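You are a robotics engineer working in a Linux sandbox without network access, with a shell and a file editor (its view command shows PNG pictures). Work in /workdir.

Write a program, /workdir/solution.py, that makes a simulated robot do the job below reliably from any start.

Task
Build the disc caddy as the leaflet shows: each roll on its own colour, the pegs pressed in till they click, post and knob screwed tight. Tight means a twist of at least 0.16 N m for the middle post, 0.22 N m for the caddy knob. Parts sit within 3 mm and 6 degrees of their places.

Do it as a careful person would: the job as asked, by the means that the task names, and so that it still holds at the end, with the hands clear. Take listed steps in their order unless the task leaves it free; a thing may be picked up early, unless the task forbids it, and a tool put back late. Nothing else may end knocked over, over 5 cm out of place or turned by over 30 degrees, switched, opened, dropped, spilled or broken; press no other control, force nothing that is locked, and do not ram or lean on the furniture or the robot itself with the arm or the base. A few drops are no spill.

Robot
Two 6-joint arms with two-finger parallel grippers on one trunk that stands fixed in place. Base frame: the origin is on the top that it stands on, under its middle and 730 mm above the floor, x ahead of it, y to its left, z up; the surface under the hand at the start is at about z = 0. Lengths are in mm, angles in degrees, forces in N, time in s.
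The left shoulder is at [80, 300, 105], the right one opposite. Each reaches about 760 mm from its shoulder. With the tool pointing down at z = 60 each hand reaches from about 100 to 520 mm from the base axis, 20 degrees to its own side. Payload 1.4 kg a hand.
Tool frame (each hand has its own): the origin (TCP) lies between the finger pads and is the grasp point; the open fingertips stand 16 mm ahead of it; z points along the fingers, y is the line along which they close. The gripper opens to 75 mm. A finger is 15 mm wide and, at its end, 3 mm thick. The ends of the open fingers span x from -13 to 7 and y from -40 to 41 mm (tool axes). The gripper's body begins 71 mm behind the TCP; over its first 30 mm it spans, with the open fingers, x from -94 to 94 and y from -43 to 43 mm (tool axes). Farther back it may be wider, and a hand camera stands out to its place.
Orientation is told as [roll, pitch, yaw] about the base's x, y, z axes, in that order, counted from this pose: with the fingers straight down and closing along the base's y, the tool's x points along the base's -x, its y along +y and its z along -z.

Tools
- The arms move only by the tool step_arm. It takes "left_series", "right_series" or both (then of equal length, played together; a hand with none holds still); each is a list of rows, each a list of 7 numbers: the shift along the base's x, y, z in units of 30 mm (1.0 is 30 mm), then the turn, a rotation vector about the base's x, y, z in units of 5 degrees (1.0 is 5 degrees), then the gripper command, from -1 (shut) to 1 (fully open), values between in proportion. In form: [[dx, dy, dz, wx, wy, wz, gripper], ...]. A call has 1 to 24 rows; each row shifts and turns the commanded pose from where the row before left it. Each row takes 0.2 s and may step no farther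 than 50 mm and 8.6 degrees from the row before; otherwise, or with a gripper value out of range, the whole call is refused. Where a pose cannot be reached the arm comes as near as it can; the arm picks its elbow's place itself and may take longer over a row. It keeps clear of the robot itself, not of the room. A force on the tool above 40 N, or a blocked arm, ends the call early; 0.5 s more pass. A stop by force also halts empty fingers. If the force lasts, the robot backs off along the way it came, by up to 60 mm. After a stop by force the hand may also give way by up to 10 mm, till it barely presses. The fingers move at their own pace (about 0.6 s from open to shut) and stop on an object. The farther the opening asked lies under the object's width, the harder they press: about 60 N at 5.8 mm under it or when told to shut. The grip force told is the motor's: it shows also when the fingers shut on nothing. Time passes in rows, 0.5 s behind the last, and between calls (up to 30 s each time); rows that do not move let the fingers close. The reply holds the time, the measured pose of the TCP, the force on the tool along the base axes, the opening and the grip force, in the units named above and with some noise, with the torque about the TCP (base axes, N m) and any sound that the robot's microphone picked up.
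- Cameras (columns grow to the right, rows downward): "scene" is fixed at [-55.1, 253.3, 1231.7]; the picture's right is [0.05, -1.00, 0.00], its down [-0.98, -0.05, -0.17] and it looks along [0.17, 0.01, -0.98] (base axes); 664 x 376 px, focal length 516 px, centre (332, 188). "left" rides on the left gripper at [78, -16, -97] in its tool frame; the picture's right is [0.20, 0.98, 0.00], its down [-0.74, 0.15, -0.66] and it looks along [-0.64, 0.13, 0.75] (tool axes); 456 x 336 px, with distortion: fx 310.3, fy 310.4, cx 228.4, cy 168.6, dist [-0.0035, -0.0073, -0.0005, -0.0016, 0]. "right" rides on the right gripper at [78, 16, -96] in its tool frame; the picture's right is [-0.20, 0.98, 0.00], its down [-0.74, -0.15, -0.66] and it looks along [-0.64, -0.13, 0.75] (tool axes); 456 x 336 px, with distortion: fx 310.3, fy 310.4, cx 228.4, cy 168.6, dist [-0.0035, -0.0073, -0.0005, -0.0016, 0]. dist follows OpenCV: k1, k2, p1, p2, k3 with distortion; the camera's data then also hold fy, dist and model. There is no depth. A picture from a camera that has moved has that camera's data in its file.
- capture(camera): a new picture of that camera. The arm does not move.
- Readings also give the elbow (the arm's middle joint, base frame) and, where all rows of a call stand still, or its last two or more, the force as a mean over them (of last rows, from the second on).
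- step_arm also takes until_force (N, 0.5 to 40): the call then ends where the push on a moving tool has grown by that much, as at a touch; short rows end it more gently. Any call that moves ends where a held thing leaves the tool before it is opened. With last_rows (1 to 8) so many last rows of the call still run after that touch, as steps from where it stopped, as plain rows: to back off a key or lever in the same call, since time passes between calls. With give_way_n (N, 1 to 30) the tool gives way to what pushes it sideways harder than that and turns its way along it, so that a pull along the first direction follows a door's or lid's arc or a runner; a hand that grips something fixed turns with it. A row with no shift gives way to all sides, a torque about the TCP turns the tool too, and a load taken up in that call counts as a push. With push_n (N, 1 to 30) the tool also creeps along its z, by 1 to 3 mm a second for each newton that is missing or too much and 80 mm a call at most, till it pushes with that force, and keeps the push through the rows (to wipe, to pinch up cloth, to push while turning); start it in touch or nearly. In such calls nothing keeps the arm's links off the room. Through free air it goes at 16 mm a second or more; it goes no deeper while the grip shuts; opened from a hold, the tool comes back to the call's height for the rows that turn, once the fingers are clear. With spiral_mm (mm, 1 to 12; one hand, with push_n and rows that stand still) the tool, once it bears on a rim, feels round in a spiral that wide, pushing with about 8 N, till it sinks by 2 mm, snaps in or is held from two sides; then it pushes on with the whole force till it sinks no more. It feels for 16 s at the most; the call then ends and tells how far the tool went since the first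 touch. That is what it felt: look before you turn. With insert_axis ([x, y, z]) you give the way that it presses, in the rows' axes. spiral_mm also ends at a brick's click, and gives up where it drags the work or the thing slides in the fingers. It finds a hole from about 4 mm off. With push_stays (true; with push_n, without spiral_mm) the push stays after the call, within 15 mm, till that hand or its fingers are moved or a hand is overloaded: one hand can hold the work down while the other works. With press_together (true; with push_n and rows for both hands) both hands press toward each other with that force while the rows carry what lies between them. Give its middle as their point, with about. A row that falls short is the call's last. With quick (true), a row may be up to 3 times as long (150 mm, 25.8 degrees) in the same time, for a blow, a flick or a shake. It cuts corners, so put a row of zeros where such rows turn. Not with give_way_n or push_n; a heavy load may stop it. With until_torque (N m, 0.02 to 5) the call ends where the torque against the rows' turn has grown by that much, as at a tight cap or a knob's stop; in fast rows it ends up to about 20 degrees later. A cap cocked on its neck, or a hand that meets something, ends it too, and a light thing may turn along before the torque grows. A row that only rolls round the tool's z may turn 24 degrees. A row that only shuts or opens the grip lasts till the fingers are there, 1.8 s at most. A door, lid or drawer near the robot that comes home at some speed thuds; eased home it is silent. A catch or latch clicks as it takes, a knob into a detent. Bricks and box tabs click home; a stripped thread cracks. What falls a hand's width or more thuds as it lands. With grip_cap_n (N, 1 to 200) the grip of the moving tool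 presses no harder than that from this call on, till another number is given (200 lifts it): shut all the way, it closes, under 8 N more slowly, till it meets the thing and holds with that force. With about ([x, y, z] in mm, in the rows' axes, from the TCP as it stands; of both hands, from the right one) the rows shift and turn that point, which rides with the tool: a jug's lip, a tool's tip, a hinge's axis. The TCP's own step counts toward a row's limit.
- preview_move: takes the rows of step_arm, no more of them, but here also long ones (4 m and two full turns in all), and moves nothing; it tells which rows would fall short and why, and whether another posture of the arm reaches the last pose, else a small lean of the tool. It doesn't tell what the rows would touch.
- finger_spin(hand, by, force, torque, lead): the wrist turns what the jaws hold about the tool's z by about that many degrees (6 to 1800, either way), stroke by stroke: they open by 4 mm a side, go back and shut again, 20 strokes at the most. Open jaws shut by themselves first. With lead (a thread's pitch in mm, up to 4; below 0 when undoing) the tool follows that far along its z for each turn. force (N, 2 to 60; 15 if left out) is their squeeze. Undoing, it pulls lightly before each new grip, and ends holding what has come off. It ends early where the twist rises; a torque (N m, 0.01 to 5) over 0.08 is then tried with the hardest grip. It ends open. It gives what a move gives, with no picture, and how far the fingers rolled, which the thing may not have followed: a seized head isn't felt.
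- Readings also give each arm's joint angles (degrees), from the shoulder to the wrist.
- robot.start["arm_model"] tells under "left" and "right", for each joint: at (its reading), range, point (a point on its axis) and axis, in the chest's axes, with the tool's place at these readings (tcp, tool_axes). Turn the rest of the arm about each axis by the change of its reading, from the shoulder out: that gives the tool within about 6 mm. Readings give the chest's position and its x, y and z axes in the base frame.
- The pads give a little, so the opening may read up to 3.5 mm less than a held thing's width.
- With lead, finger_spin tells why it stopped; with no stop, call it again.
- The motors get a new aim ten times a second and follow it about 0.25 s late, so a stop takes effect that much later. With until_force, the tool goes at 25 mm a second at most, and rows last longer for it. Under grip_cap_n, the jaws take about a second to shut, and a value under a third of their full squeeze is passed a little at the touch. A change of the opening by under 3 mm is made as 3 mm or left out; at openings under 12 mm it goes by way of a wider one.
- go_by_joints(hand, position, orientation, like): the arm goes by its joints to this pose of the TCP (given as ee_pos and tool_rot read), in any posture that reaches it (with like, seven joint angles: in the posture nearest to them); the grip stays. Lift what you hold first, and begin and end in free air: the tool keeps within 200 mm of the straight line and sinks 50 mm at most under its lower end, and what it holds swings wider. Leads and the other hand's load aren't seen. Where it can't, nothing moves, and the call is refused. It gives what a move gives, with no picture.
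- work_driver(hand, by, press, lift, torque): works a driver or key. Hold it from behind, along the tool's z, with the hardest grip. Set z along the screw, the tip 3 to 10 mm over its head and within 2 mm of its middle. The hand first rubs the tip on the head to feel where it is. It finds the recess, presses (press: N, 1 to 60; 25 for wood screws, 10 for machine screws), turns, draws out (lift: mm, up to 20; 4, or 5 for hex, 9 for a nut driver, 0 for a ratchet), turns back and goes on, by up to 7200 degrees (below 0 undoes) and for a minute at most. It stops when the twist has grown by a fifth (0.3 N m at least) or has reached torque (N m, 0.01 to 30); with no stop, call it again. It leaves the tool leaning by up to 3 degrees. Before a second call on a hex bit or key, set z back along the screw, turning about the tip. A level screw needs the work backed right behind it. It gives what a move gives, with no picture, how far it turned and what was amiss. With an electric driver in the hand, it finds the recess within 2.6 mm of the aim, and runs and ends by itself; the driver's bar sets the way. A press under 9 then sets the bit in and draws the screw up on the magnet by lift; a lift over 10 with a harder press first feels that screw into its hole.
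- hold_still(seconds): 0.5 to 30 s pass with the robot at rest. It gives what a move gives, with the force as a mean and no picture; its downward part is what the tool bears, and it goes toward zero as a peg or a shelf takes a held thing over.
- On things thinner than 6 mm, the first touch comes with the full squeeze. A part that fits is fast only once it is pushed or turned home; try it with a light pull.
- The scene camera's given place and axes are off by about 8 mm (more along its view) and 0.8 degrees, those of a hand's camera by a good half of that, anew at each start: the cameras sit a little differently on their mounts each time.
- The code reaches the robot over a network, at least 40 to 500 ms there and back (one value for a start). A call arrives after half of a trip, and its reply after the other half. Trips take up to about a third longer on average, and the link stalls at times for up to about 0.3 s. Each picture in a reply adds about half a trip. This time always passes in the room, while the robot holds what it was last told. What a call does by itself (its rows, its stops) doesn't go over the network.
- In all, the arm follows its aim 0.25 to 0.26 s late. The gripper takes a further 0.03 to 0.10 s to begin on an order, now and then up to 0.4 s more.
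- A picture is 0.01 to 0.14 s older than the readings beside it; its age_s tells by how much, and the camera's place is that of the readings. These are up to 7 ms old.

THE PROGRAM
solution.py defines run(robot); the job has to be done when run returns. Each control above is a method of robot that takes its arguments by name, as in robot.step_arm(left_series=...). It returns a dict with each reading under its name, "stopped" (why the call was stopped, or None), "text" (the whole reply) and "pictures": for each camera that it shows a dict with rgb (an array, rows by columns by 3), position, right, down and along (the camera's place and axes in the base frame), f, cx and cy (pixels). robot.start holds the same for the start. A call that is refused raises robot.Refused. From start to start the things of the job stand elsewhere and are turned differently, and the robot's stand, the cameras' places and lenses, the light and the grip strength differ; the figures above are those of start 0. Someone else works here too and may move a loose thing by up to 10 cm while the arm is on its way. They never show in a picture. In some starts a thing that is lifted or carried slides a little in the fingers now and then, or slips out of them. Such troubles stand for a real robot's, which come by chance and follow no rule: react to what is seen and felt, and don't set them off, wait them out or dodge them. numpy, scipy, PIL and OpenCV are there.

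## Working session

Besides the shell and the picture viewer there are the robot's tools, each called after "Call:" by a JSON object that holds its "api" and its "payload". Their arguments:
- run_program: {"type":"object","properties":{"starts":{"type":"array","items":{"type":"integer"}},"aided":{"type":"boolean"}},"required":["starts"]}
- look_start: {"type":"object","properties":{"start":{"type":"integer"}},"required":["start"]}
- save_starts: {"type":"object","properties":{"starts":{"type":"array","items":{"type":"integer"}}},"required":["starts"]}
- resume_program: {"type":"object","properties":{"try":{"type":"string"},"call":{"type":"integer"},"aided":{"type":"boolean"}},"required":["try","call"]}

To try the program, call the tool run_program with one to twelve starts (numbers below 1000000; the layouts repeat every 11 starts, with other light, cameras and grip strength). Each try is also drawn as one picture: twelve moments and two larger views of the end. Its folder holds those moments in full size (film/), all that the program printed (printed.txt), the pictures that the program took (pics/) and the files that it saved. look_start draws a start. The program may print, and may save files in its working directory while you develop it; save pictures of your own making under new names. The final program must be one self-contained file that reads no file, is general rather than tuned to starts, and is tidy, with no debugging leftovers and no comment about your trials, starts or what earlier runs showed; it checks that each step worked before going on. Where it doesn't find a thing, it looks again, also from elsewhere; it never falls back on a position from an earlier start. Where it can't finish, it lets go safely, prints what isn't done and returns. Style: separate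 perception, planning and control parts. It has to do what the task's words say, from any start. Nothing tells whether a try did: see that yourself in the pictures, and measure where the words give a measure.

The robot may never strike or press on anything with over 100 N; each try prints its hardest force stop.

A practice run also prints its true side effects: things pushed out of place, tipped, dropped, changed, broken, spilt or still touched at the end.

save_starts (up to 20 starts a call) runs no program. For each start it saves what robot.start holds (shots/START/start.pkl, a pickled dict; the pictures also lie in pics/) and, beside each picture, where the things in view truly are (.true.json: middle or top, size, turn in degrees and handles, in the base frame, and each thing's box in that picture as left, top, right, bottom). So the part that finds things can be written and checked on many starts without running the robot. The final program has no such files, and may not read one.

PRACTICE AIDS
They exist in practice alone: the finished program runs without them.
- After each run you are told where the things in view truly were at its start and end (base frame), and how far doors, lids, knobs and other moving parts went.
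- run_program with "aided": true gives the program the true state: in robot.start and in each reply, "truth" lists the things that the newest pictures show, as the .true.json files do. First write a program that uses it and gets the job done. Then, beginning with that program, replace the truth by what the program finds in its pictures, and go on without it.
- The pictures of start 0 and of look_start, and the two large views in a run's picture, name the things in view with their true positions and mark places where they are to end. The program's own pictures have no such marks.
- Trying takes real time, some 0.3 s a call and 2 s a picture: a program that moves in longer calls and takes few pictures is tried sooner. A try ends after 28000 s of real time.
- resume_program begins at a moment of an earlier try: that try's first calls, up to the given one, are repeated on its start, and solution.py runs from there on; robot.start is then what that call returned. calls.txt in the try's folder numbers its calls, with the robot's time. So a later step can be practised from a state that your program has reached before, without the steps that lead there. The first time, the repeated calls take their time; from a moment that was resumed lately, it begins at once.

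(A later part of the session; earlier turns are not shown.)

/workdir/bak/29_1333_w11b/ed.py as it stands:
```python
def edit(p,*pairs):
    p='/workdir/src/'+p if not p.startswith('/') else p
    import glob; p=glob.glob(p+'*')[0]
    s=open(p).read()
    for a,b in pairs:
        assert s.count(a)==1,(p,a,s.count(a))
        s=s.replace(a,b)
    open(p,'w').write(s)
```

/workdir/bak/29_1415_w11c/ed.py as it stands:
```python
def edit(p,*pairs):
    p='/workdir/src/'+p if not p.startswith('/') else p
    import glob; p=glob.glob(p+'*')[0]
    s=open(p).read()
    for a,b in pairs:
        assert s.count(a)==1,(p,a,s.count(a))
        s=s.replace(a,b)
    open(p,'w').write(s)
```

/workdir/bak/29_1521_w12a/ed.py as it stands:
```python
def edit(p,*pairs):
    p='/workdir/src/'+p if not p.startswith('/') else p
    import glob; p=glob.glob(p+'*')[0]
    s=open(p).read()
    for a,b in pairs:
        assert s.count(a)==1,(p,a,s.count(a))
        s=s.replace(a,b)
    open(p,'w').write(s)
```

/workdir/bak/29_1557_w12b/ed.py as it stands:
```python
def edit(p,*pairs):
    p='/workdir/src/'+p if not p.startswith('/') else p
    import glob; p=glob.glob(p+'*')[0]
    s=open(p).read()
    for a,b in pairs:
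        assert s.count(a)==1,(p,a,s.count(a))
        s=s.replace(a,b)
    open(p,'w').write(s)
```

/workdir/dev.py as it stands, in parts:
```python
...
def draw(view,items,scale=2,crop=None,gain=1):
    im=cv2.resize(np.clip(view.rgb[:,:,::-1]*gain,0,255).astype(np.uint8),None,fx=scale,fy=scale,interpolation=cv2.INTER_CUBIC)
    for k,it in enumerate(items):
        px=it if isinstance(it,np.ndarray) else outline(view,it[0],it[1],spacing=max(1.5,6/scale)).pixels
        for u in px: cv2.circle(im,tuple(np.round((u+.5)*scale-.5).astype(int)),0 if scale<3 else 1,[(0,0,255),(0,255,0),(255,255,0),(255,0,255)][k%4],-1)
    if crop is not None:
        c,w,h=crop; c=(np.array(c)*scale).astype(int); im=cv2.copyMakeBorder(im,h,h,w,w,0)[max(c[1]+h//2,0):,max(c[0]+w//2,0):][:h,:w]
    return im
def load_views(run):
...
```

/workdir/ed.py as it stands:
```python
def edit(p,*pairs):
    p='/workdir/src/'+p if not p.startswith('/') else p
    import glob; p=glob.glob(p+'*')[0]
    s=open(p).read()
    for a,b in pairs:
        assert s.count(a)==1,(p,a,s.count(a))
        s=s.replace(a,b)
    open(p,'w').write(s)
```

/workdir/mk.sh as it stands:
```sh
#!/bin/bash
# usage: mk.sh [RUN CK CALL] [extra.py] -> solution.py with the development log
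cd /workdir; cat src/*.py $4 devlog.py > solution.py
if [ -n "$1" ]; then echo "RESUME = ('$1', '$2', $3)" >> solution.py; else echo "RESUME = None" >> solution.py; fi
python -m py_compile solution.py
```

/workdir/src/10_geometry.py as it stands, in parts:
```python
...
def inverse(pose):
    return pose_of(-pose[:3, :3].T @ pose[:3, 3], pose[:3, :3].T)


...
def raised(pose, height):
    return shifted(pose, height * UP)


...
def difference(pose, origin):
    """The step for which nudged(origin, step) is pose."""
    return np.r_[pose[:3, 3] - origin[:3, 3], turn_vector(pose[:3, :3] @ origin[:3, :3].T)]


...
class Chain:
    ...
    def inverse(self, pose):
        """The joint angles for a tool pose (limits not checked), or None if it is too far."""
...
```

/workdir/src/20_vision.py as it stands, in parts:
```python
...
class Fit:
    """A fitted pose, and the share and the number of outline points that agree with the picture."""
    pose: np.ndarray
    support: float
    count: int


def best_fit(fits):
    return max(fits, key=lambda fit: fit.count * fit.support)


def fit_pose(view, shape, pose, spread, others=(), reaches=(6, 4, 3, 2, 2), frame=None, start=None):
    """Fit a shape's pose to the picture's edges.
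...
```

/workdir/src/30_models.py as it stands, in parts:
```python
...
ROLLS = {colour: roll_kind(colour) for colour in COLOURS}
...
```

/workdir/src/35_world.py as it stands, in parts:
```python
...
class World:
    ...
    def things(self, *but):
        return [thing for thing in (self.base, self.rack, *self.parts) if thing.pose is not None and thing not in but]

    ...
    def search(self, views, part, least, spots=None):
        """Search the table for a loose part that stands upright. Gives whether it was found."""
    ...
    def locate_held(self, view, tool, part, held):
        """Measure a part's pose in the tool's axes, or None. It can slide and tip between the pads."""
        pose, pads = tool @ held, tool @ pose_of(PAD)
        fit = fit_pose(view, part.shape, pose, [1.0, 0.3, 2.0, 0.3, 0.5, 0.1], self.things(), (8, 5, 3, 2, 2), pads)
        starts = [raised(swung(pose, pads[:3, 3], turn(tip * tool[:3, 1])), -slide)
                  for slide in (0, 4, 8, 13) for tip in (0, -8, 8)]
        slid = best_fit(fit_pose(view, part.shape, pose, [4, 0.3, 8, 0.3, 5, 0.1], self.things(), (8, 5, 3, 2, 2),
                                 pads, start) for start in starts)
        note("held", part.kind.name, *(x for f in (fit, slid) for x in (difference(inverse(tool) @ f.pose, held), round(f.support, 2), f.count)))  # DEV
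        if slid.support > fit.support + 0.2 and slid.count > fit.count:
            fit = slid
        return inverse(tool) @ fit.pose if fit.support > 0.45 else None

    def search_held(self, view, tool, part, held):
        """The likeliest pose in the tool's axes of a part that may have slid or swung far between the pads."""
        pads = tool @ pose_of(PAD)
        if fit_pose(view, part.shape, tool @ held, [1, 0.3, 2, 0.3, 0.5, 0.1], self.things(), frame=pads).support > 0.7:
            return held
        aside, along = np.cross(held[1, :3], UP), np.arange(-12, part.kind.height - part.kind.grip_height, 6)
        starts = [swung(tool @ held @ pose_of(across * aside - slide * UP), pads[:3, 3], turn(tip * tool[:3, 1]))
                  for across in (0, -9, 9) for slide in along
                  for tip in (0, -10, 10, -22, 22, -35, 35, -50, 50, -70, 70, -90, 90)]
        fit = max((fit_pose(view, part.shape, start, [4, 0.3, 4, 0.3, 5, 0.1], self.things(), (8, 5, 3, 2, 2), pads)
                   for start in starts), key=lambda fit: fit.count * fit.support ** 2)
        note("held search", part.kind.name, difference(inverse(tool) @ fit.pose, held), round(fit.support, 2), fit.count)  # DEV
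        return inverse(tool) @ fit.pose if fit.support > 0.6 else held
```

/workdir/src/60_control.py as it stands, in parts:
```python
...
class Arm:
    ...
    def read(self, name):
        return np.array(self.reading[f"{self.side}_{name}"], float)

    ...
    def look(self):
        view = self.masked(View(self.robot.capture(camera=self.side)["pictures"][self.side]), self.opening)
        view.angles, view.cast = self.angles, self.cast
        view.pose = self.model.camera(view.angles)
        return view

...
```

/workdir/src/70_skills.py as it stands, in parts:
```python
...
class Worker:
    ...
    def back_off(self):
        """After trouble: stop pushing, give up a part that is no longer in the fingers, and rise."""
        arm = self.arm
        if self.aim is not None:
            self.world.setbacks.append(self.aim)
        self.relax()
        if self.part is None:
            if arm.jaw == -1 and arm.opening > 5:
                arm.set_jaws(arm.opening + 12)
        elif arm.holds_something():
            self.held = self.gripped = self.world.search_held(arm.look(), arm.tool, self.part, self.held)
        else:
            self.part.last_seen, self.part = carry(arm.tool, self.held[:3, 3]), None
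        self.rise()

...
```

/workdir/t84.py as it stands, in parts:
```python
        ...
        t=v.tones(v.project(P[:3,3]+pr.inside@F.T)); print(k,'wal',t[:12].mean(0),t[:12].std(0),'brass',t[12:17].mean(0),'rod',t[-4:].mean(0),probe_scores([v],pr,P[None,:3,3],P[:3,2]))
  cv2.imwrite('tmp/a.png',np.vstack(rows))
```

```bash
cd /workdir && cat > t89.py <<'EOF'
import glob,re,collections,numpy as np
pat=re.compile(r'\[(\d+) p(\d+) t\d+\] held (peg) \[(.*?)\] ([\d.]+) (\d+) \[(.*?)\] ([\d.]+) (\d+)')
rows=[];downs=[]
for f in sorted(glob.glob('runs/04[4-8]_*/notes.txt')+glob.glob('runs/059_*/notes.txt')+glob.glob('runs/06[0-2]_*/notes.txt')):
    L=open(f).read().split('\n'); cur=[]
    for i,l in enumerate(L):
        if '] opening' in l: cur=[]; first=True
        m=pat.match(l)
        if m:
            cur.append((m[2],float(m[5]),int(m[6]),float(m[8]),int(m[9]),np.array(m[7].split(),float)[[0,2,4]]))
            if len(cur)==2: rows.append((f.split('/')[1],cur[:2]))
        m=re.search(r'\] down 3 \[(.*?)\] \[(.*?)\]',l)
        if m and cur and first:
            first=False; downs.append((float(m[1].split()[2]),float(m[2].split()[2]),f.split('/')[1],cur[0][0]))
print(len(rows))
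for r,c in rows:
    if all(x[5][1]>3 and x[3]>x[1]+0.03 for x in c): print(r,c)
d=np.array([x[0] for x in downs]); print(np.histogram(d,np.arange(0,22,1)))
print(sorted(downs)[-12:])
s=np.array([[x[1] for x in c] for r,c in rows]); print(np.percentile(s,[0,1,5,25,50],axis=0))
EOF
python3 t89.py
```

```text
931
044_start43 [('100', 0.88, 36, 0.95, 37, array([-2.5 ,  5.68, -3.47])), ('101', 0.78, 31, 0.84, 41, array([6.57, 8.29, 4.92]))]
044_start43 [('115', 0.78, 31, 0.85, 34, array([-3.33,  8.21, -3.65])), ('116', 0.89, 33, 0.97, 37, array([-2.89,  3.43, -3.25]))]
044_start47 [('94', 0.84, 31, 0.92, 36, array([-1.74,  6.58, -2.87])), ('95', 0.89, 33, 0.97, 38, array([-1.79,  6.63, -3.44]))]
046_start68 [('106', 0.78, 31, 0.83, 34, array([-4.4 , 10.99, -4.51])), ('107', 0.89, 25, 0.93, 25, array([-1.3 , 10.43, -1.32]))]
059_start91 [('69', 0.69, 29, 0.77, 33, array([-3.05,  7.8 , -1.34])), ('70', 0.62, 26, 0.76, 34, array([-0.23, 10.8 ,  1.08]))]
059_start91 [('90', 0.8, 32, 0.93, 39, array([-3.29,  9.88, -1.81])), ('91', 0.88, 36, 0.95, 39, array([-2.72,  8.16, -2.65]))]
061_start110 [('101', 0.83, 34, 0.88, 43, array([ 1.95, 12.73,  3.87])), ('102', 0.86, 37, 0.95, 39, array([-2.19,  3.08, -2.06]))]
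062_start126 [('107', 0.83, 34, 0.93, 38, array([-0.67,  5.17, -1.91])), ('108', 0.8, 33, 0.89, 47, array([ 8.86, 10.1 ,  6.9 ]))]
(array([  0,   0,   0,   2,  37, 186, 362, 194,  58,  42,  35,  11,   2,
         2,   0,   0,   0,   0,   0,   0,   0]), array([ 0,  1,  2,  3,  4,  5,  6,  7,  8,  9, 10, 11, 12, 13, 14, 15, 16,
       17, 18, 19, 20, 21]))
[(11.11, 8.4, '061_start96', '95'), (11.18, 8.2, '045_start49', '108'), (11.24, 8.0, '048_start83', '63'), (11.29, 7.0, '061_start110', '80'), (11.52, 7.2, '048_start82', '82'), (11.52, 7.7, '059_start93', '110'), (11.63, 6.1, '048_start82', '115'), (11.96, 6.1, '045_start54', '76'), (12.18, 11.1, '045_start49', '102'), (12.89, 5.4, '062_start120', '105'), (13.44, 11.7, '060_start104', '90'), (13.84, 13.1, '044_start40', '98')]
[[0.57  0.61 ]
 [0.653 0.67 ]
 [0.78  0.755]
 [0.86  0.84 ]
 [0.9   0.9  ]]
```

```bash
cd /workdir && cat > t88.py <<'EOF'
exec(open('dev.py').read())
ims=[]
for run,ks in (('059_start91',(68,69,70,89,90,91)),('046_start68',(105,106,107)),('044_start47',(93,94,95))):
    start,LOG,V=load_views(run)
    for k in ks:
        fits=[e for e in LOG if e['kind']=='fit' and e['pic']==k and e['name']=='peg']
        items=[fits[0]['px'].astype(float)] if fits else []
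        if len(fits)>1:
            b=max(fits[1:],key=lambda e:e['count']*e['support']); items.append(b['px'].astype(float))
        im=draw(V[k],items,scale=3,crop=((228,125),300,450),gain=1.3)
        cv2.putText(im,str(k),(5,20),0,.7,(255,255,255),2); ims.append(im)
cv2.imwrite('tmp/a.png',np.vstack([np.hstack(ims[:6]),np.hstack(ims[6:])]))
EOF
python3 t88.py
```

```text
(no output)
```

View /workdir/tmp/a.png

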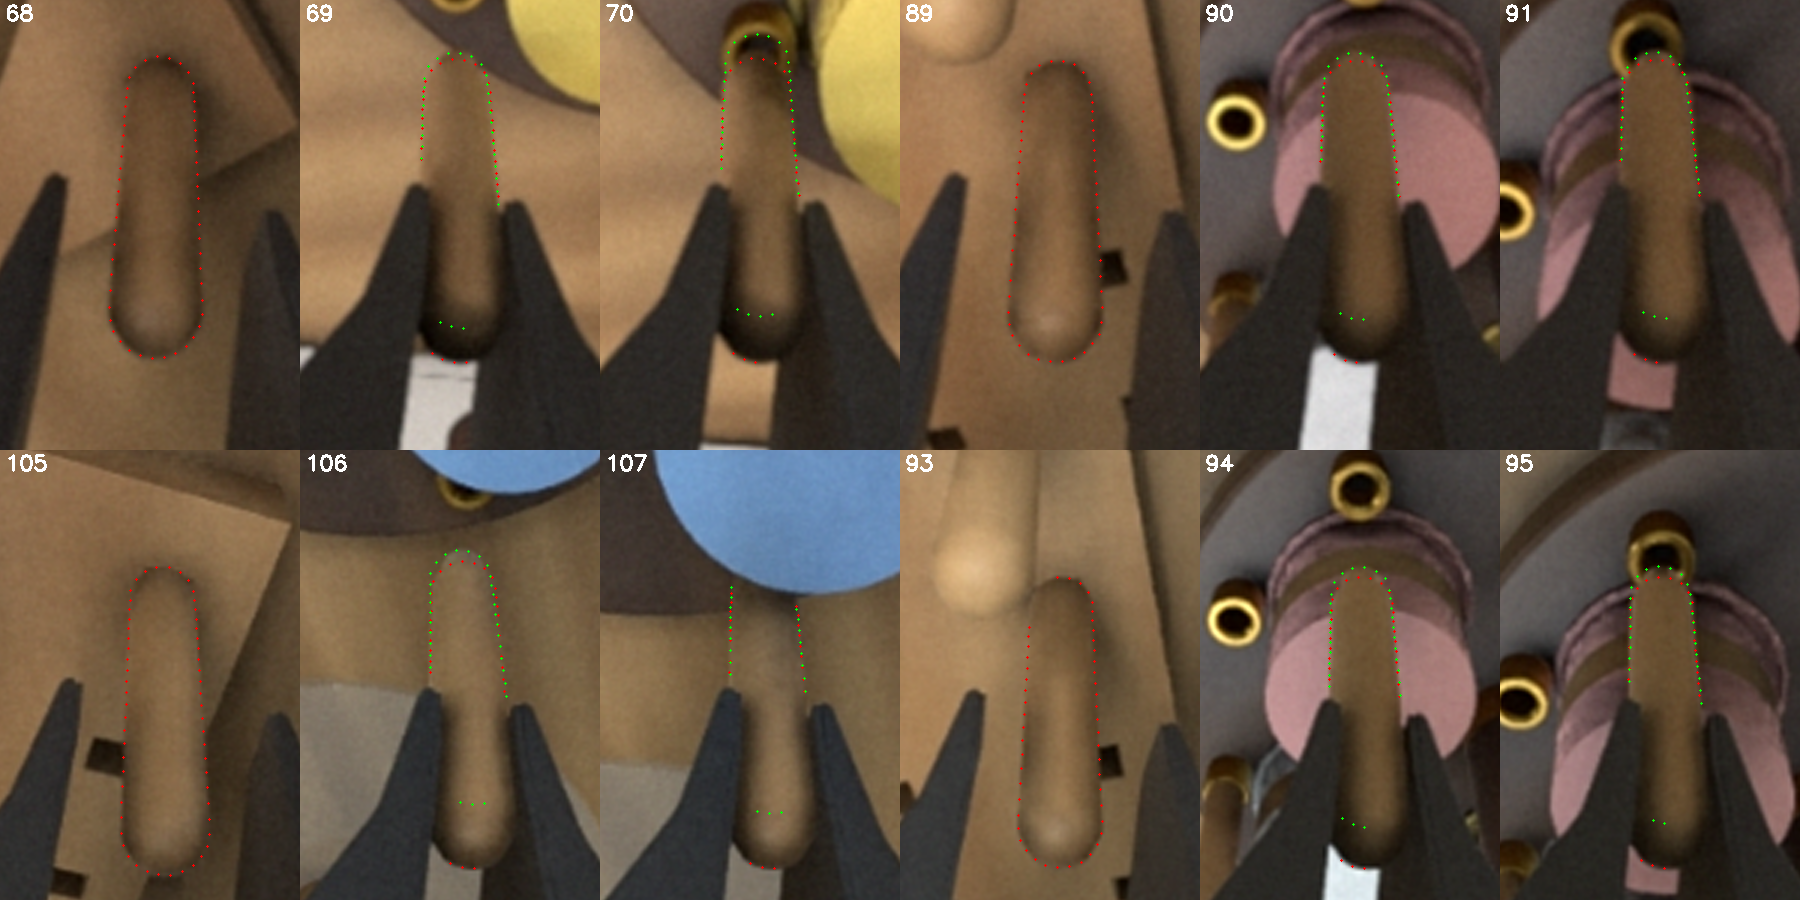

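```bash
cd /workdir && cat > e5.py <<'EOF'
from ed import edit
edit('20',('''    count: int


def best_fit''','''    count: int

    def beats(self, rival):
        """Whether this fit is better than another by more than shading and chance edges can account for."""
        return self.support > rival.support + 0.2 and (self.count > rival.count + 15 or rival.support < 0.45)


def best_fit'''))
edit('35',('''        if slid.support > fit.support + 0.2 and slid.count > fit.count:
''','''        if slid.beats(fit):
'''),
('''        if fit_pose(view, part.shape, tool @ held, [1, 0.3, 2, 0.3, 0.5, 0.1], self.things(), frame=pads).support > 0.7:
            return held
''','''        still = fit_pose(view, part.shape, tool @ held, [1, 0.3, 2, 0.3, 0.5, 0.1], self.things(), frame=pads)
        if still.support > 0.75:
            return held
'''),
('''        return inverse(tool) @ fit.pose if fit.support > 0.6 else held''','''        return inverse(tool) @ fit.pose if fit.support > 0.6 and fit.beats(still) else held'''))
edit('70',('self.world.search_held(arm.look(), arm.tool, self.part, self.held)','self.world.search_held(arm.look(), arm.tool, self.part, self.gripped)'))
EOF
python3 e5.py; ./mk.sh
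for s in 119 126; do a=$(grep -n "held back" runs/062_start$s/notes.txt | head -1 | cut -d: -f1); sed -n "$((a-14)),$((a+16))p" runs/062_start$s/notes.txt | grep -v -E "  ! preview|in rack|\] rack" | cut -c1-170; echo ----; done; grep -n " rim " runs/062_start126/notes.txt
```

```text
[135 p40 t265]   settle [-0.57 -0.33  1.9 ] 0.35
[136 p40 t266]   settle [-0.33  0.04  1.4 ] 0.37
[137 p40 t268]   settle [-0.87 -0.65 -0.49] 0.29
[138 p40 t269]   settle [-0.56 -0.06 -0.88] 0.31
[138 p40 t269] aligned 1.6 [ 0.48 -0.29 19.38]
[139 p40 t270] down 9 [-0.54 -0.41 16.55] [ 2.1 -1.1  3.9]
[139 p40 t270] rim [-0.54 -0.41 16.55]
[142 p41 t273] held post [-0.26  0.06 -1.39 -0.01 -0.09  0.  ] 0.73 169 [ 2.7  -0.11 10.75  0.12  0.33 -0.  ] 0.88 206
[142 p41 t273] base [-0.67 -1.28 -0.81  0.17  0.19 -0.05] 0.82 400
[142 p41 t273]   settle [-2.56  0.3  -9.58] 0.99
[143 p41 t275]   settle [-1.85  2.3  -7.36] 1.46
[144 p41 t276]   settle [-1.73  2.2  -7.07] 0.92
[145 p41 t277]   settle [-1.51  2.35 -6.77] 0.84
[146 p41 t279]   settle [-1.23  2.27 -6.17] 1.15
[148 p41 t282] TROUBLE the hand is held back
[152 p42 t288] first stroke 53.26109771728464 -156.73890228271534
[152 p42 t288] bring post 1 twist 60
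[155 p43 t292] held post [-0.81  0.3   0.99 -0.15 -0.31  0.  ] 0.68 155 [ 2.98 -0.12 12.03  0.08  0.4  -0.  ] 0.9 209
[155 p43 t292] base [ 0.96  1.63 -0.5   0.14  0.16  0.14] 0.83 331
[157 p44 t294] held post [-0.09  0.09  0.05 -0.04 -0.    0.  ] 0.89 207 [-0.1   0.11  0.14 -0.03  0.08  0.  ] 0.9 209
[157 p44 t294] base [-0.05 -0.69 -0.73  0.14  0.07 -0.05] 0.84 392
[157 p44 t294]   settle [-0.46  1.66 -1.82] 0.44
[158 p44 t297]   settle [-0.3  -0.76  0.15] 0.31
[159 p44 t298]   settle [0.33 0.22 0.05] 0.18
[159 p44 t298] aligned 1.7 [-0.4   0.02 18.45]
[160 p44 t299] down 9 [-0.07 -2.49 13.71] [ 0.7 -2.4  0.8]
[161 p44 t301] down 1 [ 0.31 -2.31 13.  ] [ 0.8 -0.8 10.1]
[161 p44 t301] rim [ 0.31 -2.31 13.  ]
[164 p45 t304] held post [-0.12  0.08  0.07 -0.03  0.04  0.  ] 0.88 205 [-0.16  0.09  0.24  0.    0.22  0.  ] 0.9 210
[164 p45 t304] base [ 0.09 -0.1  -0.7   0.04  0.04 -0.02] 0.84 387
[164 p45 t304]   settle [ 0.74 -1.72 -3.21] 0.3
----
[168 p34 t212]   settle [-9.34  7.32 -2.38] 2.54
[169 p34 t213]   settle [-9.34  6.33 -2.23] 2.41
[170 p34 t214]   settle [-9.55  4.74 -1.8 ] 2.32
[170 p34 t214] aligned 17.5 [  3.6  -10.03  20.34]
[171 p35 t214] held post [ 2.48 -0.23  0.4   0.09  0.7  -0.01] 0.75 143 [ 7.36 -0.75  1.75  0.62  3.89 -0.05] 0.9 169
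[171 p35 t214] base [-3.08  5.51 -0.17  0.86  0.53 -0.27] 0.74 219
[171 p35 t214]   settle [-11.78  10.79   0.16] 3.04
[172 p35 t216]   settle [-13.23   7.12   0.44] 3.03
[173 p35 t217]   settle [-13.01   6.61   0.43] 3.05
[174 p35 t218]   settle [-12.69   5.99   0.13] 3.09
[175 p35 t219]   settle [-12.11   5.66   0.17] 2.86
[176 p35 t219]   settle [-10.35   4.45   2.13] 2.56
[177 p35 t220]   settle [-9.96  3.99  2.16] 2.44
[178 p35 t221]   ! step_arm ['stopped in row 1 (left hand): the arm was blocked; the commanded pose is now the measured one']
[178 p35 t221] TROUBLE the hand is held back
[189 p36 t227] first stroke 80.30761320708892 -99.69238679291108
[189 p36 t227] bring post 1 twist 60
[192 p37 t230] held post [ 2.09 -0.56  2.04  0.37  0.25 -0.03] 0.84 161 [ 7.12 -1.01 -0.44  0.88  4.74 -0.08] 0.94 171
[192 p37 t230] base [ 3.7  -3.78 -0.42  0.1  -0.12  0.22] 0.73 103
[194 p38 t232] held post [ 2.41 -0.68  1.95  0.45  0.47 -0.03] 0.83 157 [ 6.49 -0.91 -0.65  0.74  3.97 -0.06] 0.89 164
[194 p38 t232] base [ 0.06 -1.56 -0.04  0.29  0.15  0.24] 0.71 184
[194 p38 t232]   settle [-1.43  0.65 -1.42] 1.0
[195 p38 t234]   settle [-1.26  1.15  0.19] 0.5
[196 p38 t234]   settle [ 0.66 -0.12  0.86] 0.45
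----
50:[81 p25 t139] rim [-0.16 -0.71 11.07]
62:[91 p26 t148] rim [ 0.91  0.19 18.31]
73:[100 p27 t155] rim [ 0.83 -0.6  16.74]
82:[107 p28 t162] rim [ 0.27 -0.73 17.23]
94:[117 p29 t170] rim [ 0.39  0.35 18.29]
120:[138 p31 t188] rim [ 1.53 -0.78 18.67]
146:[159 p33 t205] rim [-0.39  1.   17.87]
192:[201 p38 t239] rim [ 0.04 -0.09 15.45]
573:[615 p102 t802] rim [-0.12 -2.55 10.  ]
```

```bash
cd /workdir && sed -n 14,205p runs/062_start126/notes.txt | grep -v -E "  ! preview|in rack|\] rack|settle" | cut -c1-170; cat > t88.py <<'EOF'
exec(open('dev.py').read())
ims=[]
for run,ks in (('062_start126',(22,24,25,26,27,33,35,38)),):
    start,LOG,V=load_views(run)
    for k in ks:
        fits=[e for e in LOG if e['kind']=='fit' and e['pic']==k and e['name']=='post']
        items=[fits[0]['px'].astype(float)] if fits else []
        if len(fits)>1:
            b=max(fits[1:],key=lambda e:e['count']*e['support']); items.append(b['px'].astype(float))
        im=draw(V[k],items,scale=2,crop=((228,168),400,672),gain=1.5)
        cv2.putText(im,str(k),(5,20),0,.7,(255,255,255),2); ims.append(im)
cv2.imwrite('tmp/a.png',np.vstack([np.hstack(ims[:4]),np.hstack(ims[4:])]))
EOF
python3 t88.py
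```

```text
[48 p18 t77] ===== post
[49 p18 t77] grip post 32 37
[53 p19 t108] locate post [-4.18  7.37  0.24] 0.96 133 0.68
[56 p20 t111] locate post [ 2.3  -0.12 -0.1 ] 0.98 104 0.0
[58 p21 t115] locate post [-1.86  0.34  0.94] 0.95 221 0.53
[58 p21 t115] grasp miss 3.8213733686148603 [ 0.29  0.5  -0.2 ]
[60 p22 t116] locate post [-2.16 -1.65  0.7 ] 0.93 220 0.53
[60 p22 t116] grasp miss 3.429024291550135 [0.15 0.35 0.1 ]
[63 p23 t118] locate post [1.65 1.68 0.75] 0.97 241 0.52
[63 p23 t118] grasp miss 1.8809593951031864 [-0.01  0.06 -0.15]
[65 p23 t120] opening 26.9 57.4 held [39.43  0.32 74.27]
[68 p23 t121] first stroke 78.85178276435505 -101.14821723564495
[68 p23 t121] bring post 1 twist 60
[72 p24 t129] held post [ 1.05 -0.16 -1.59  0.16  0.29 -0.01] 0.81 163 [ 5.   -0.32  2.46  0.36  1.61 -0.03] 0.95 181
[72 p24 t129] base [-0.94  2.74 -0.37  0.07 -0.    0.12] 0.71 93
[74 p25 t131] held post [ 1.81 -0.15 -2.83  0.1   0.71 -0.01] 0.78 154 [ 6.54 -0.38  1.08  0.38  2.56 -0.03] 0.89 170
[74 p25 t131] base [ 0.02 -0.33 -0.12  0.2   0.07  0.08] 0.76 239
[79 p25 t136] aligned 1.7 [-0.41  0.11 18.31]
[80 p25 t137] down 9 [-0.87 -0.11 11.41] [ 0.6 -2.9  2.1]
[81 p25 t139] down 1 [-0.16 -0.71 11.07] [-0.7 -4.6 11.5]
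[81 p25 t139] rim [-0.16 -0.71 11.07]
[84 p26 t141] held post [ 1.93  0.02  0.94 -0.03  0.6   0.  ] 0.84 163 [ 4.37 -0.05  4.1   0.15  1.69 -0.01] 0.91 173
[84 p26 t141] base [ 0.48 -0.39 -0.14  0.24 -0.02 -0.1 ] 0.74 244
[90 p26 t146] aligned 1.8 [-0.   -0.42 18.77]
[91 p26 t148] down 9 [ 0.91  0.19 18.31] [-2.7 -1.4  4.7]
[91 p26 t148] rim [ 0.91  0.19 18.31]
[94 p27 t149] held post [ 2.23  0.04  1.68 -0.04  0.6   0.  ] 0.8 154 [ 3.38 -0.08  1.1   0.19  2.26 -0.01] 0.87 167
[94 p27 t149] base [-0.23  0.38  0.12  0.16  0.07  0.11] 0.74 190
[99 p27 t154] aligned 2.8 [ 0.31 -0.   18.24]
[100 p27 t155] down 9 [ 0.83 -0.6  16.74] [-0.2 -0.4  6.7]
[100 p27 t155] rim [ 0.83 -0.6  16.74]
[103 p28 t157] held post [ 2.33  0.08  1.75 -0.06  0.61  0.  ] 0.83 160 [ 3.44 -0.12  0.97  0.2   2.27 -0.02] 0.9 173
[103 p28 t157] base [-0.08 -0.32  0.15  0.21  0.05 -0.03] 0.75 202
[106 p28 t160] aligned 2.1 [-0.08 -0.57 17.74]
[107 p28 t162] down 9 [ 0.27 -0.73 17.23] [ 0.4 -1.7  7.6]
[107 p28 t162] rim [ 0.27 -0.73 17.23]
[110 p29 t163] held post [ 1.61  0.09  0.99 -0.07  0.52  0.01] 0.81 157 [ 4.83 -0.04  3.91  0.16  2.09 -0.01] 0.94 178
[110 p29 t163] base [-0.28  0.54 -0.13  0.24  0.16  0.07] 0.79 187
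[116 p29 t169] aligned 3.0 [ 0.41  0.29 18.71]
[117 p29 t170] down 9 [ 0.39  0.35 18.29] [-0.7 -1.2  8.3]
[117 p29 t170] rim [ 0.39  0.35 18.29]
[120 p30 t172] held post [ 1.48  0.08  0.43 -0.07  0.57  0.01] 0.82 159 [ 4.61 -0.03  3.97  0.15  1.94 -0.01] 0.92 174
[120 p30 t172] base [-0.01 -1.49  0.24  0.22  0.08 -0.22] 0.74 221
[128 p30 t179] aligned 4.1 [ 0.46 -0.89 18.85]
[129 p31 t179] held post [ 1.58  0.11  0.32 -0.1   0.57  0.01] 0.81 158 [ 4.86 -0.05  3.77  0.16  2.07 -0.01] 0.93 175
[129 p31 t179] base [0.1  1.65 0.01 0.29 0.13 0.25] 0.74 234
[137 p31 t186] aligned 2.1 [-0.13 -1.14 18.92]
[138 p31 t188] down 9 [ 1.53 -0.78 18.67] [-1.9 -2.3 11.8]
[138 p31 t188] rim [ 1.53 -0.78 18.67]
[141 p32 t189] held post [ 1.7   0.14  0.58 -0.16  0.53  0.01] 0.77 149 [ 5.09  0.02  3.7   0.11  2.37 -0.01] 0.91 173
[141 p32 t189] base [-0.73  0.2  -0.05  0.3   0.08 -0.33] 0.72 188
[149 p32 t196] aligned 7.9 [-0.62  0.66 18.77]
[150 p33 t196] held post [ 2.02  0.2   0.79 -0.19  0.66  0.01] 0.74 144 [ 6.83 -0.09  2.46  0.21  3.73 -0.02] 0.88 166
[150 p33 t196] base [ 0.41 -2.54 -0.17  0.09  0.08  0.01] 0.74 227
[158 p33 t203] aligned 2.8 [-0.01  1.14 18.28]
[159 p33 t205] down 9 [-0.39  1.   17.87] [-1.3  0.1 10.3]
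[159 p33 t205] rim [-0.39  1.   17.87]
[162 p34 t206] held post [ 0.36 -0.08 -0.82 -0.02  0.34  0.  ] 0.8 159 [ 6.5  -0.18  2.73  0.28  3.6  -0.02] 0.93 174
[162 p34 t206] base [-0.51  1.3   0.04  0.26  0.1   0.02] 0.78 273
[170 p34 t214] aligned 17.5 [  3.6  -10.03  20.34]
[171 p35 t214] held post [ 2.48 -0.23  0.4   0.09  0.7  -0.01] 0.75 143 [ 7.36 -0.75  1.75  0.62  3.89 -0.05] 0.9 169
[171 p35 t214] base [-3.08  5.51 -0.17  0.86  0.53 -0.27] 0.74 219
[178 p35 t221]   ! step_arm ['stopped in row 1 (left hand): the arm was blocked; the commanded pose is now the measured one']
[178 p35 t221] TROUBLE the hand is held back
[189 p36 t227] first stroke 80.30761320708892 -99.69238679291108
[189 p36 t227] bring post 1 twist 60
[192 p37 t230] held post [ 2.09 -0.56  2.04  0.37  0.25 -0.03] 0.84 161 [ 7.12 -1.01 -0.44  0.88  4.74 -0.08] 0.94 171
[192 p37 t230] base [ 3.7  -3.78 -0.42  0.1  -0.12  0.22] 0.73 103
[194 p38 t232] held post [ 2.41 -0.68  1.95  0.45  0.47 -0.03] 0.83 157 [ 6.49 -0.91 -0.65  0.74  3.97 -0.06] 0.89 164
[194 p38 t232] base [ 0.06 -1.56 -0.04  0.29  0.15  0.24] 0.71 184
[200 p38 t238] aligned 1.6 [-0.16 -0.34 18.31]
[201 p38 t239] down 9 [ 0.04 -0.09 15.45] [ 0.7 -2.5  5.6]
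[201 p38 t239] rim [ 0.04 -0.09 15.45]
[204 p39 t241] held post [ 1.11 -0.03 -0.89 -0.02  0.56  0.  ] 0.82 152 [ 4.94 -0.38 -2.78  0.47  4.6  -0.04] 0.92 166
[204 p39 t241] base [ 0.06  0.59 -0.01  0.17  0.04  0.04] 0.73 185
[205 p39 t242] aligned 2.3 [ 0.25 -0.2  19.09]
[206 p39 t243] down 9 [0.8  0.04 9.51] [ 1.4 -0.9 -0.2]
[207 p39 t245] down 1 [-1.72 -1.57  6.11] [ 1.3 -3.   6. ]
[208 p39 t252] started [-0.32 -0.67  5.76] [-3.6 -4.5 -2.6]
```

View /workdir/tmp/a.png

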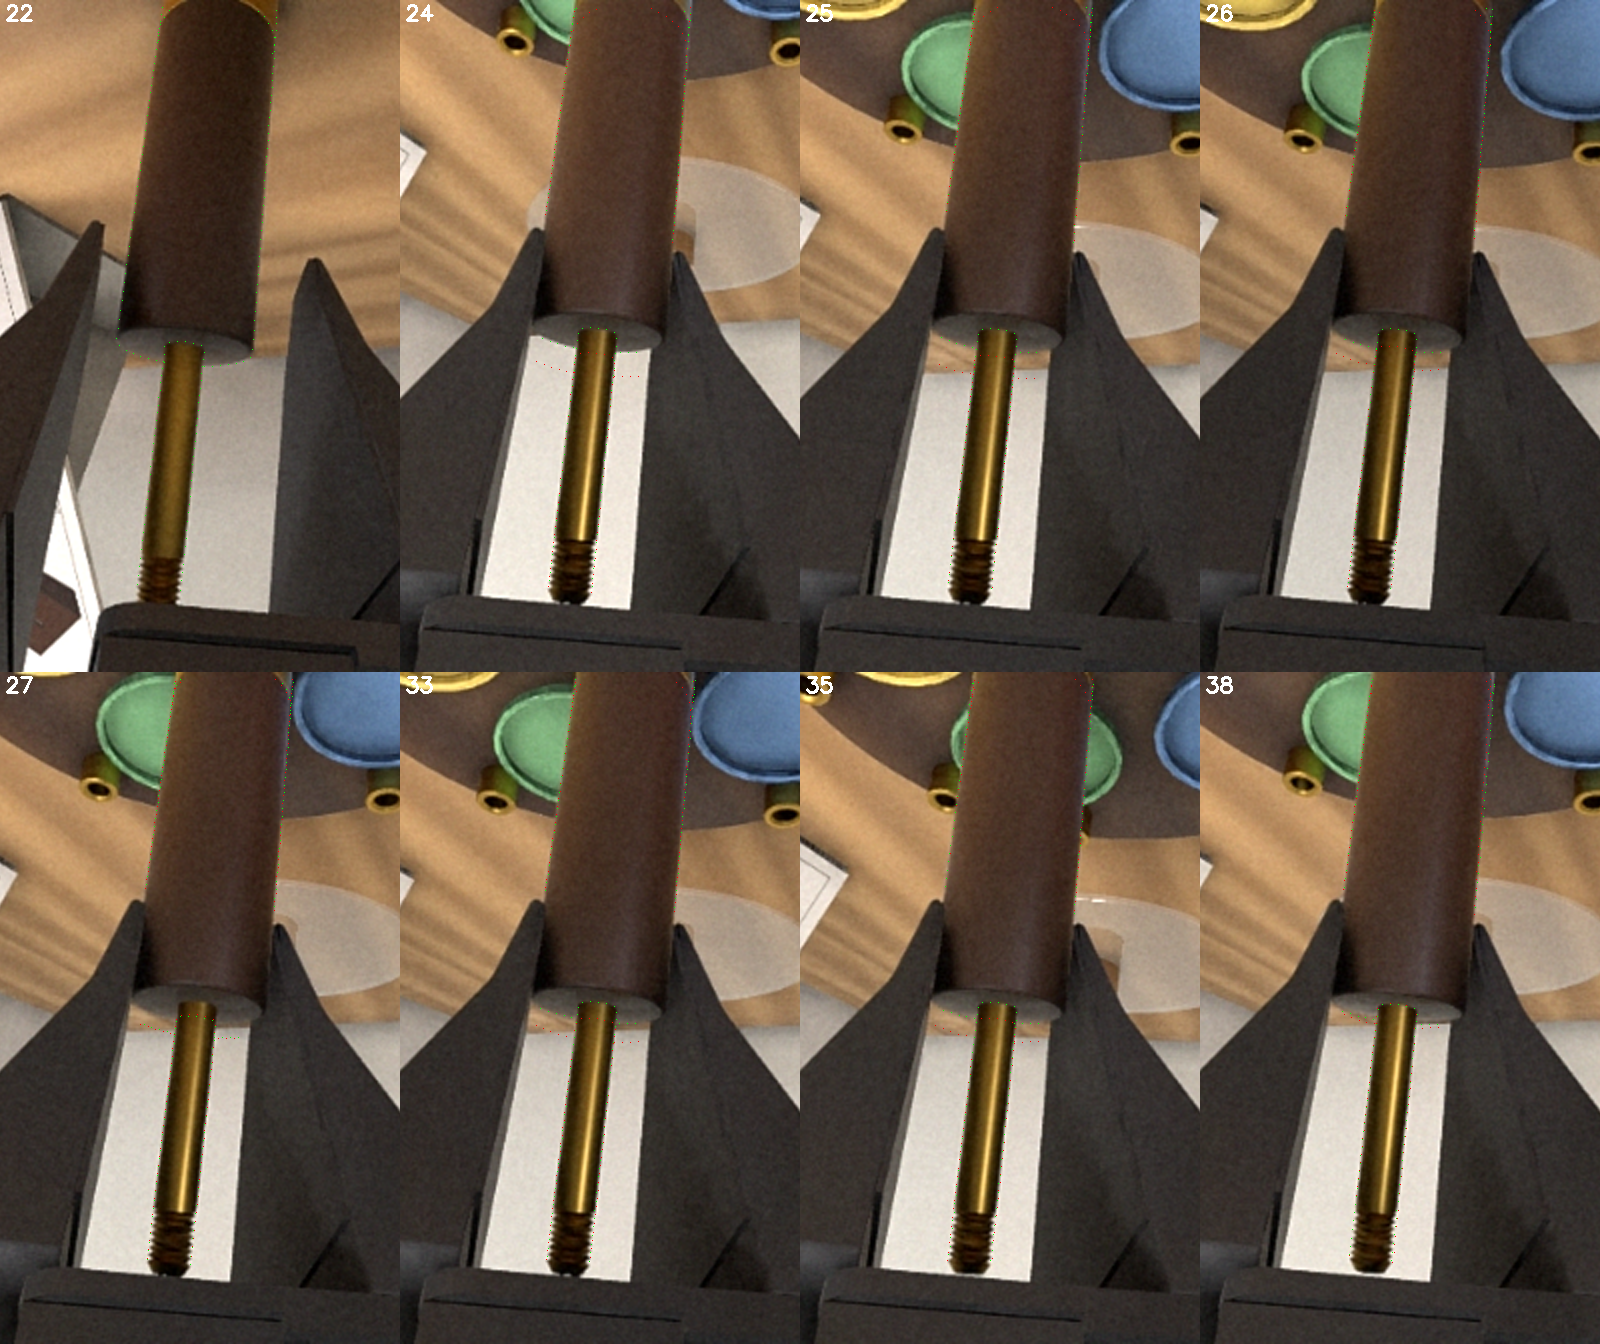

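```bash
cd /workdir && cat > t89.py <<'EOF'
import glob,re,collections,numpy as np
pat=re.compile(r'\[(\d+) p(\d+) t\d+\] held (.*?) \[(.*?)\] ([\d.]+) (\d+) \[(.*?)\] ([\d.]+) (\d+)')
R=collections.defaultdict(list)
for f in sorted(glob.glob('runs/04[4-8]_*/notes.txt')+glob.glob('runs/059_*/notes.txt')+glob.glob('runs/06[0-2]_*/notes.txt')):
    n=0
    for l in open(f):
        if '] opening' in l: n=0
        m=pat.match(l)
        if not m or 'search' in l: continue
        n+=1
        a,b=np.array(m[4].split(),float),np.array(m[7].split(),float)
        R[m[3].split()[-1]].append((f.split('/')[1][:12],int(m[2]),n,float(m[5]),int(m[6]),float(m[8]),int(m[9]),np.linalg.norm((a-b)[:3]),b[[0,2,4]]))
np.set_printoptions(precision=1,suppress=True)
for k in ('post','roll','lid','collar','knob'):
    far=[r for r in R[k] if r[7]>2.5 and r[2]<=2 and not r[5]>r[3]+0.2]
    print('==',k,len(R[k]),'far',len(far),'gains',sorted(r[6]-r[4] for r in far))
    for r in far:
        if r[6]-r[4]>=7: print('  ',*r[:7],r[8])
EOF
python3 t89.py
```

```text
== post 234 far 10 gains [0, 11, 16, 18, 18, 25, 26, 33, 34, 34]
   045_start55 23 2 0.79 150 0.81 161 [ 3.9 -0.3  2.9]
   048_start77 23 2 0.79 161 0.84 179 [2.7 1.4 3.3]
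   060_start96 22 1 0.71 138 0.87 164 [3.6 4.7 1.9]
   060_start96 27 2 0.73 141 0.88 166 [3.  3.7 1.5]
   062_start119 38 1 0.73 169 0.88 203 [ 7.  12.3  1.9]
   062_start119 39 2 0.74 170 0.88 203 [ 3.1 13.4  0.4]
   062_start126 24 1 0.81 163 0.95 181 [5.  2.5 1.6]
   062_start126 25 2 0.78 154 0.89 170 [6.5 1.1 2.6]
   062_start127 22 1 0.65 157 0.83 191 [11.8 10.8  2.8]
== roll 941 far 5 gains [18, 21, 28, 37, 60]
   044_start46 58 1 0.35 107 0.39 125 [ 9.4 -0.4  8.8]
   046_start64 67 1 0.46 132 0.63 192 [ 7.  10.7 -2.6]
   059_start90 54 2 0.82 178 0.99 199 [-3.1 -0.3 -4.6]
   062_start119 77 1 0.56 161 0.64 198 [ 4.1  6.1 -6.6]
   062_start119 78 2 0.55 159 0.62 187 [ 4.1  6.1 -6.7]
== lid 193 far 0 gains []
== collar 188 far 0 gains []
== knob 196 far 0 gains []
```

```bash
cd /workdir && cat >> t89.py <<'EOF'
print('peg',sorted(r[6]-r[4] for r in R['peg'])[-30:])
for r in R['peg']:
    if r[6]-r[4]>=14: print('  ',*r[:7],r[8])
EOF
python3 t89.py | sed -n '/^peg/,$p'; grep -E "p7[5-9] " runs/062_start119/notes.txt | grep -v -E "settle|preview" | cut -c1-170; cat > t88.py <<'EOF'
exec(open('dev.py').read())
ims=[]
for run,ks,name in (('062_start119',(76,77,78,79),'roll'),):
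    start,LOG,V=load_views(run)
    for k in ks:
        fits=[e for e in LOG if e['kind']=='fit' and e['pic']==k and name in e['name']]
        items=[fits[0]['px'].astype(float)] if fits else []
        if len(fits)>1:
            b=max(fits[1:],key=lambda e:e['count']*e['support']); items.append(b['px'].astype(float))
        im=draw(V[k],items,scale=2,crop=((228,120),450,480),gain=1.3)
        cv2.putText(im,str(k),(5,20),0,.7,(255,255,255),2); ims.append(im)
cv2.imwrite('tmp/a.png',np.hstack(ims))
EOF
python3 t88.py
```

```text
peg [10, 10, 11, 11, 11, 11, 11, 11, 11, 11, 11, 11, 11, 11, 12, 12, 12, 13, 13, 13, 14, 14, 14, 14, 14, 15, 15, 16, 17, 31]
   046_start66 105 2 0.74 31 0.8 45 [ 6.9 14.8  9.4]
   046_start71 99 2 0.71 30 0.82 45 [11.4  7.8  9.8]
   046_start72 70 2 0.67 26 0.8 41 [ 8.4 10.   8.6]
   059_start93 106 3 0.55 23 1.0 54 [10.8  1.2 11.9]
   060_start102 99 2 0.78 31 0.92 48 [8.9 9.6 7.8]
   060_start105 69 2 0.75 33 0.84 47 [ 4.4 11.8  5.9]
   062_start126 108 2 0.8 33 0.89 47 [ 8.9 10.1  6.9]
   062_start127 96 2 0.71 30 0.85 46 [8.6 6.6 7.9]
   062_start128 96 5 0.52 23 0.77 37 [4.7 2.5 4.6]
   062_start128 100 8 0.69 34 0.87 48 [4.8 8.9 3.5]
[372 p75 t683] locate green roll [0.08 1.18 0.7 ] 0.55 194 0.26
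[372 p75 t683] grasp miss 4.689816580889799 [ 0.24  0.4  -0.1 ]
[376 p76 t687] locate green roll [-0.34 -0.86 -0.79] 0.52 177 0.23
[376 p76 t687] grasp miss 1.0833395283284337 [ 0.13 -0.33  0.31]
[380 p76 t693] opening 49.1 16.6 held [25.08 -1.33 40.59]
[381 p76 t695] bring green roll 37 twist -90
[385 p77 t703] held green roll [-0.37 -0.13  0.72  0.24 -0.41 -0.02] 0.56 161 [ 4.12 -0.5   6.11 -0.08 -6.57  0.  ] 0.64 198
[385 p77 t703] base [-2.48 -1.7   0.   -0.88  0.65  0.08] 0.86 512
[387 p78 t707] held green roll [-1.04  0.31  1.69 -0.07 -0.86  0.01] 0.55 159 [ 4.09 -0.32  6.07 -0.2  -6.69  0.01] 0.62 187
[387 p78 t707] base [ 0.02  1.36  0.23 -1.07  0.89  0.6 ] 0.78 678
[389 p78 t710] aligned 2.6 [ 0.32 -0.39 17.06]
[390 p78 t712] down 7 [-0.5   0.9   7.58] [-0.1  0.6  0.2]
[391 p78 t714] down 2 [ 1.2   0.92 -0.05] [-0.4  0.5  0.3]
[392 p78 t715] down -2.5 [ 0.62  0.88 -3.05] [ 2.2 -1.1  0.6]
[395 p79 t717] base [-0.25  0.    0.38 -1.11  0.96 -0.17] 0.68 620
[395 p79 t717] seated green roll [ 0.55  0.63  0.37 -0.06 -0.15 -0.  ] 0.93 259
[395 p79 t717] CHECKPOINT 5 call 395
[395 p79 t717] ===== white roll
[401 p79 t717] grip white roll 8 37
```

View /workdir/tmp/a.png

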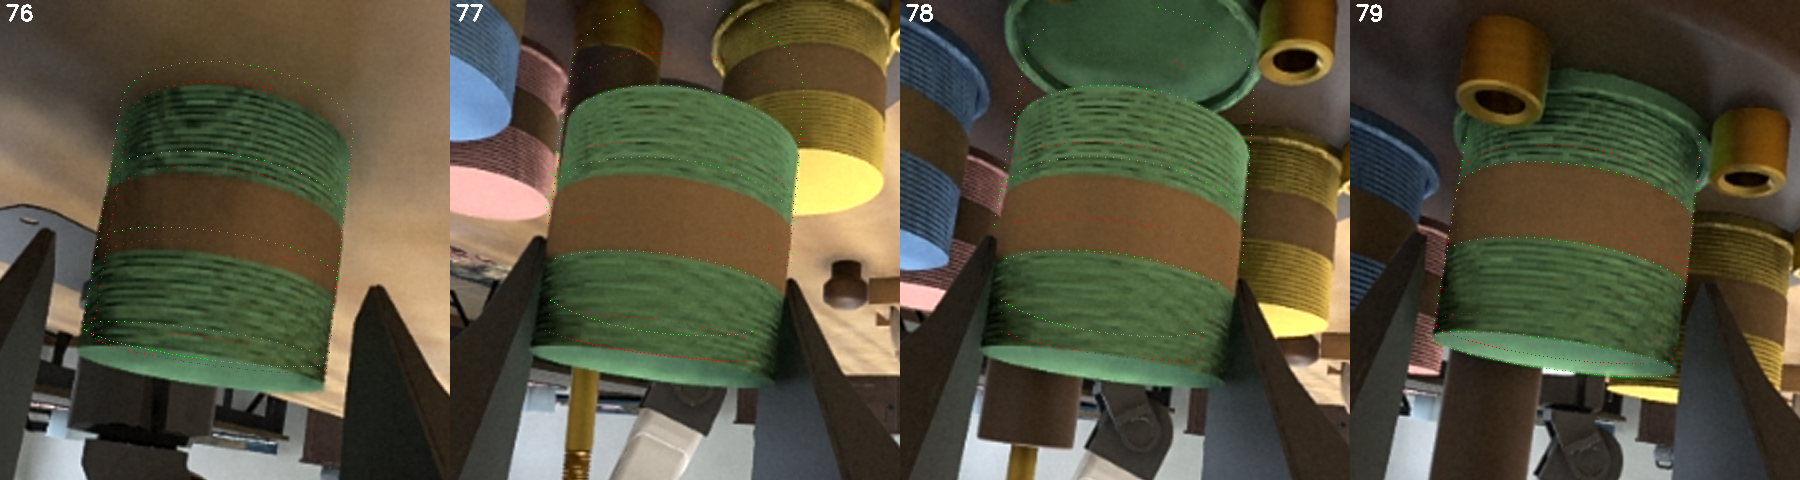

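```bash
cd /workdir && cat > t90.py <<'EOF'
exec(open('dev.py').read())
start,LOG,V=load_views('062_start119')
sh=ROLLS['green'].shape
for k in (73,74,75,76):
    f=[e for e in LOG if e['kind']=='fit' and e['pic']==k and 'roll' in e['name']]
    if not f: continue
    p=f[0]['prior']
    for dz in (0,-4,4):
        g=fit_pose(V[k],sh,p,[5,5,1.2,.3,.3,.01],(),(8,5,3,2,2),start=raised(p,dz)); print(k,dz,difference(g.pose,p),round(g.support,2),g.count)
ims=[]
for run,k in (('045_start55',23),('048_start77',23),('045_start55',22),('048_start77',22)):
    start,LOG,V=load_views(run)
    fits=[e for e in LOG if e['kind']=='fit' and e['pic']==k and e['name']=='post']
    items=[fits[0]['px'].astype(float)]
    b=max(fits[1:],key=lambda e:e['count']*e['support']); items.append(b['px'].astype(float))
    print(run,k,[(round(e['support'],2),e['count']) for e in (fits[0],b)],difference(b['pose'],fits[0]['pose']))
    im=draw(V[k],items,scale=3,crop=((228,150),400,900),gain=1.5); ims.append(im)
cv2.imwrite('tmp/a.png',np.hstack(ims))
EOF
python3 t90.py
```

```text
73 0 [ 0.2   1.48  1.1  -0.28  0.14 -0.  ] 0.97 183
73 -4 [ 0.2   1.48  1.1  -0.28  0.14 -0.  ] 0.97 183
73 4 [ 0.2   1.48  1.1  -0.28  0.14 -0.  ] 0.97 183
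74 0 [ 1.06  1.55  4.36 -1.3   0.45  0.  ] 0.97 309
74 -4 [ 1.78  2.81 -2.61  0.04  0.06 -0.  ] 0.5 141
74 4 [ 1.06  1.55  4.36 -1.3   0.45  0.  ] 0.97 309
75 0 [ 0.08  1.18  0.7  -0.31 -0.19  0.  ] 0.55 194
75 -4 [ 0.13  1.36 -3.74  0.14 -0.25  0.  ] 0.49 172
75 4 [-2.12 -2.04  4.01 -0.66  0.26  0.  ] 0.64 218
76 0 [-0.34 -0.86 -0.79  0.2  -0.43  0.  ] 0.52 177
76 -4 [-0.71 -1.33 -2.77 -0.93  0.34  0.  ] 0.55 187
76 4 [-2.25 -3.46  4.34 -0.77  0.22  0.  ] 0.61 201
045_start55 23 [(0.79, 150), (0.81, 161)] [ 0.45 -3.8   0.03 -2.74 -0.37  0.01]
048_start77 23 [(0.79, 161), (0.84, 179)] [ 0.27 -3.16 -1.19 -3.09 -0.43  0.  ]
045_start55 22 [(0.87, 167), (0.9, 171)] [-0.04  0.19 -0.58 -0.3  -0.05 -0.01]
048_start77 22 [(0.9, 184), (0.92, 188)] [-0.05  0.14 -0.53 -0.47 -0.07 -0.01]
```

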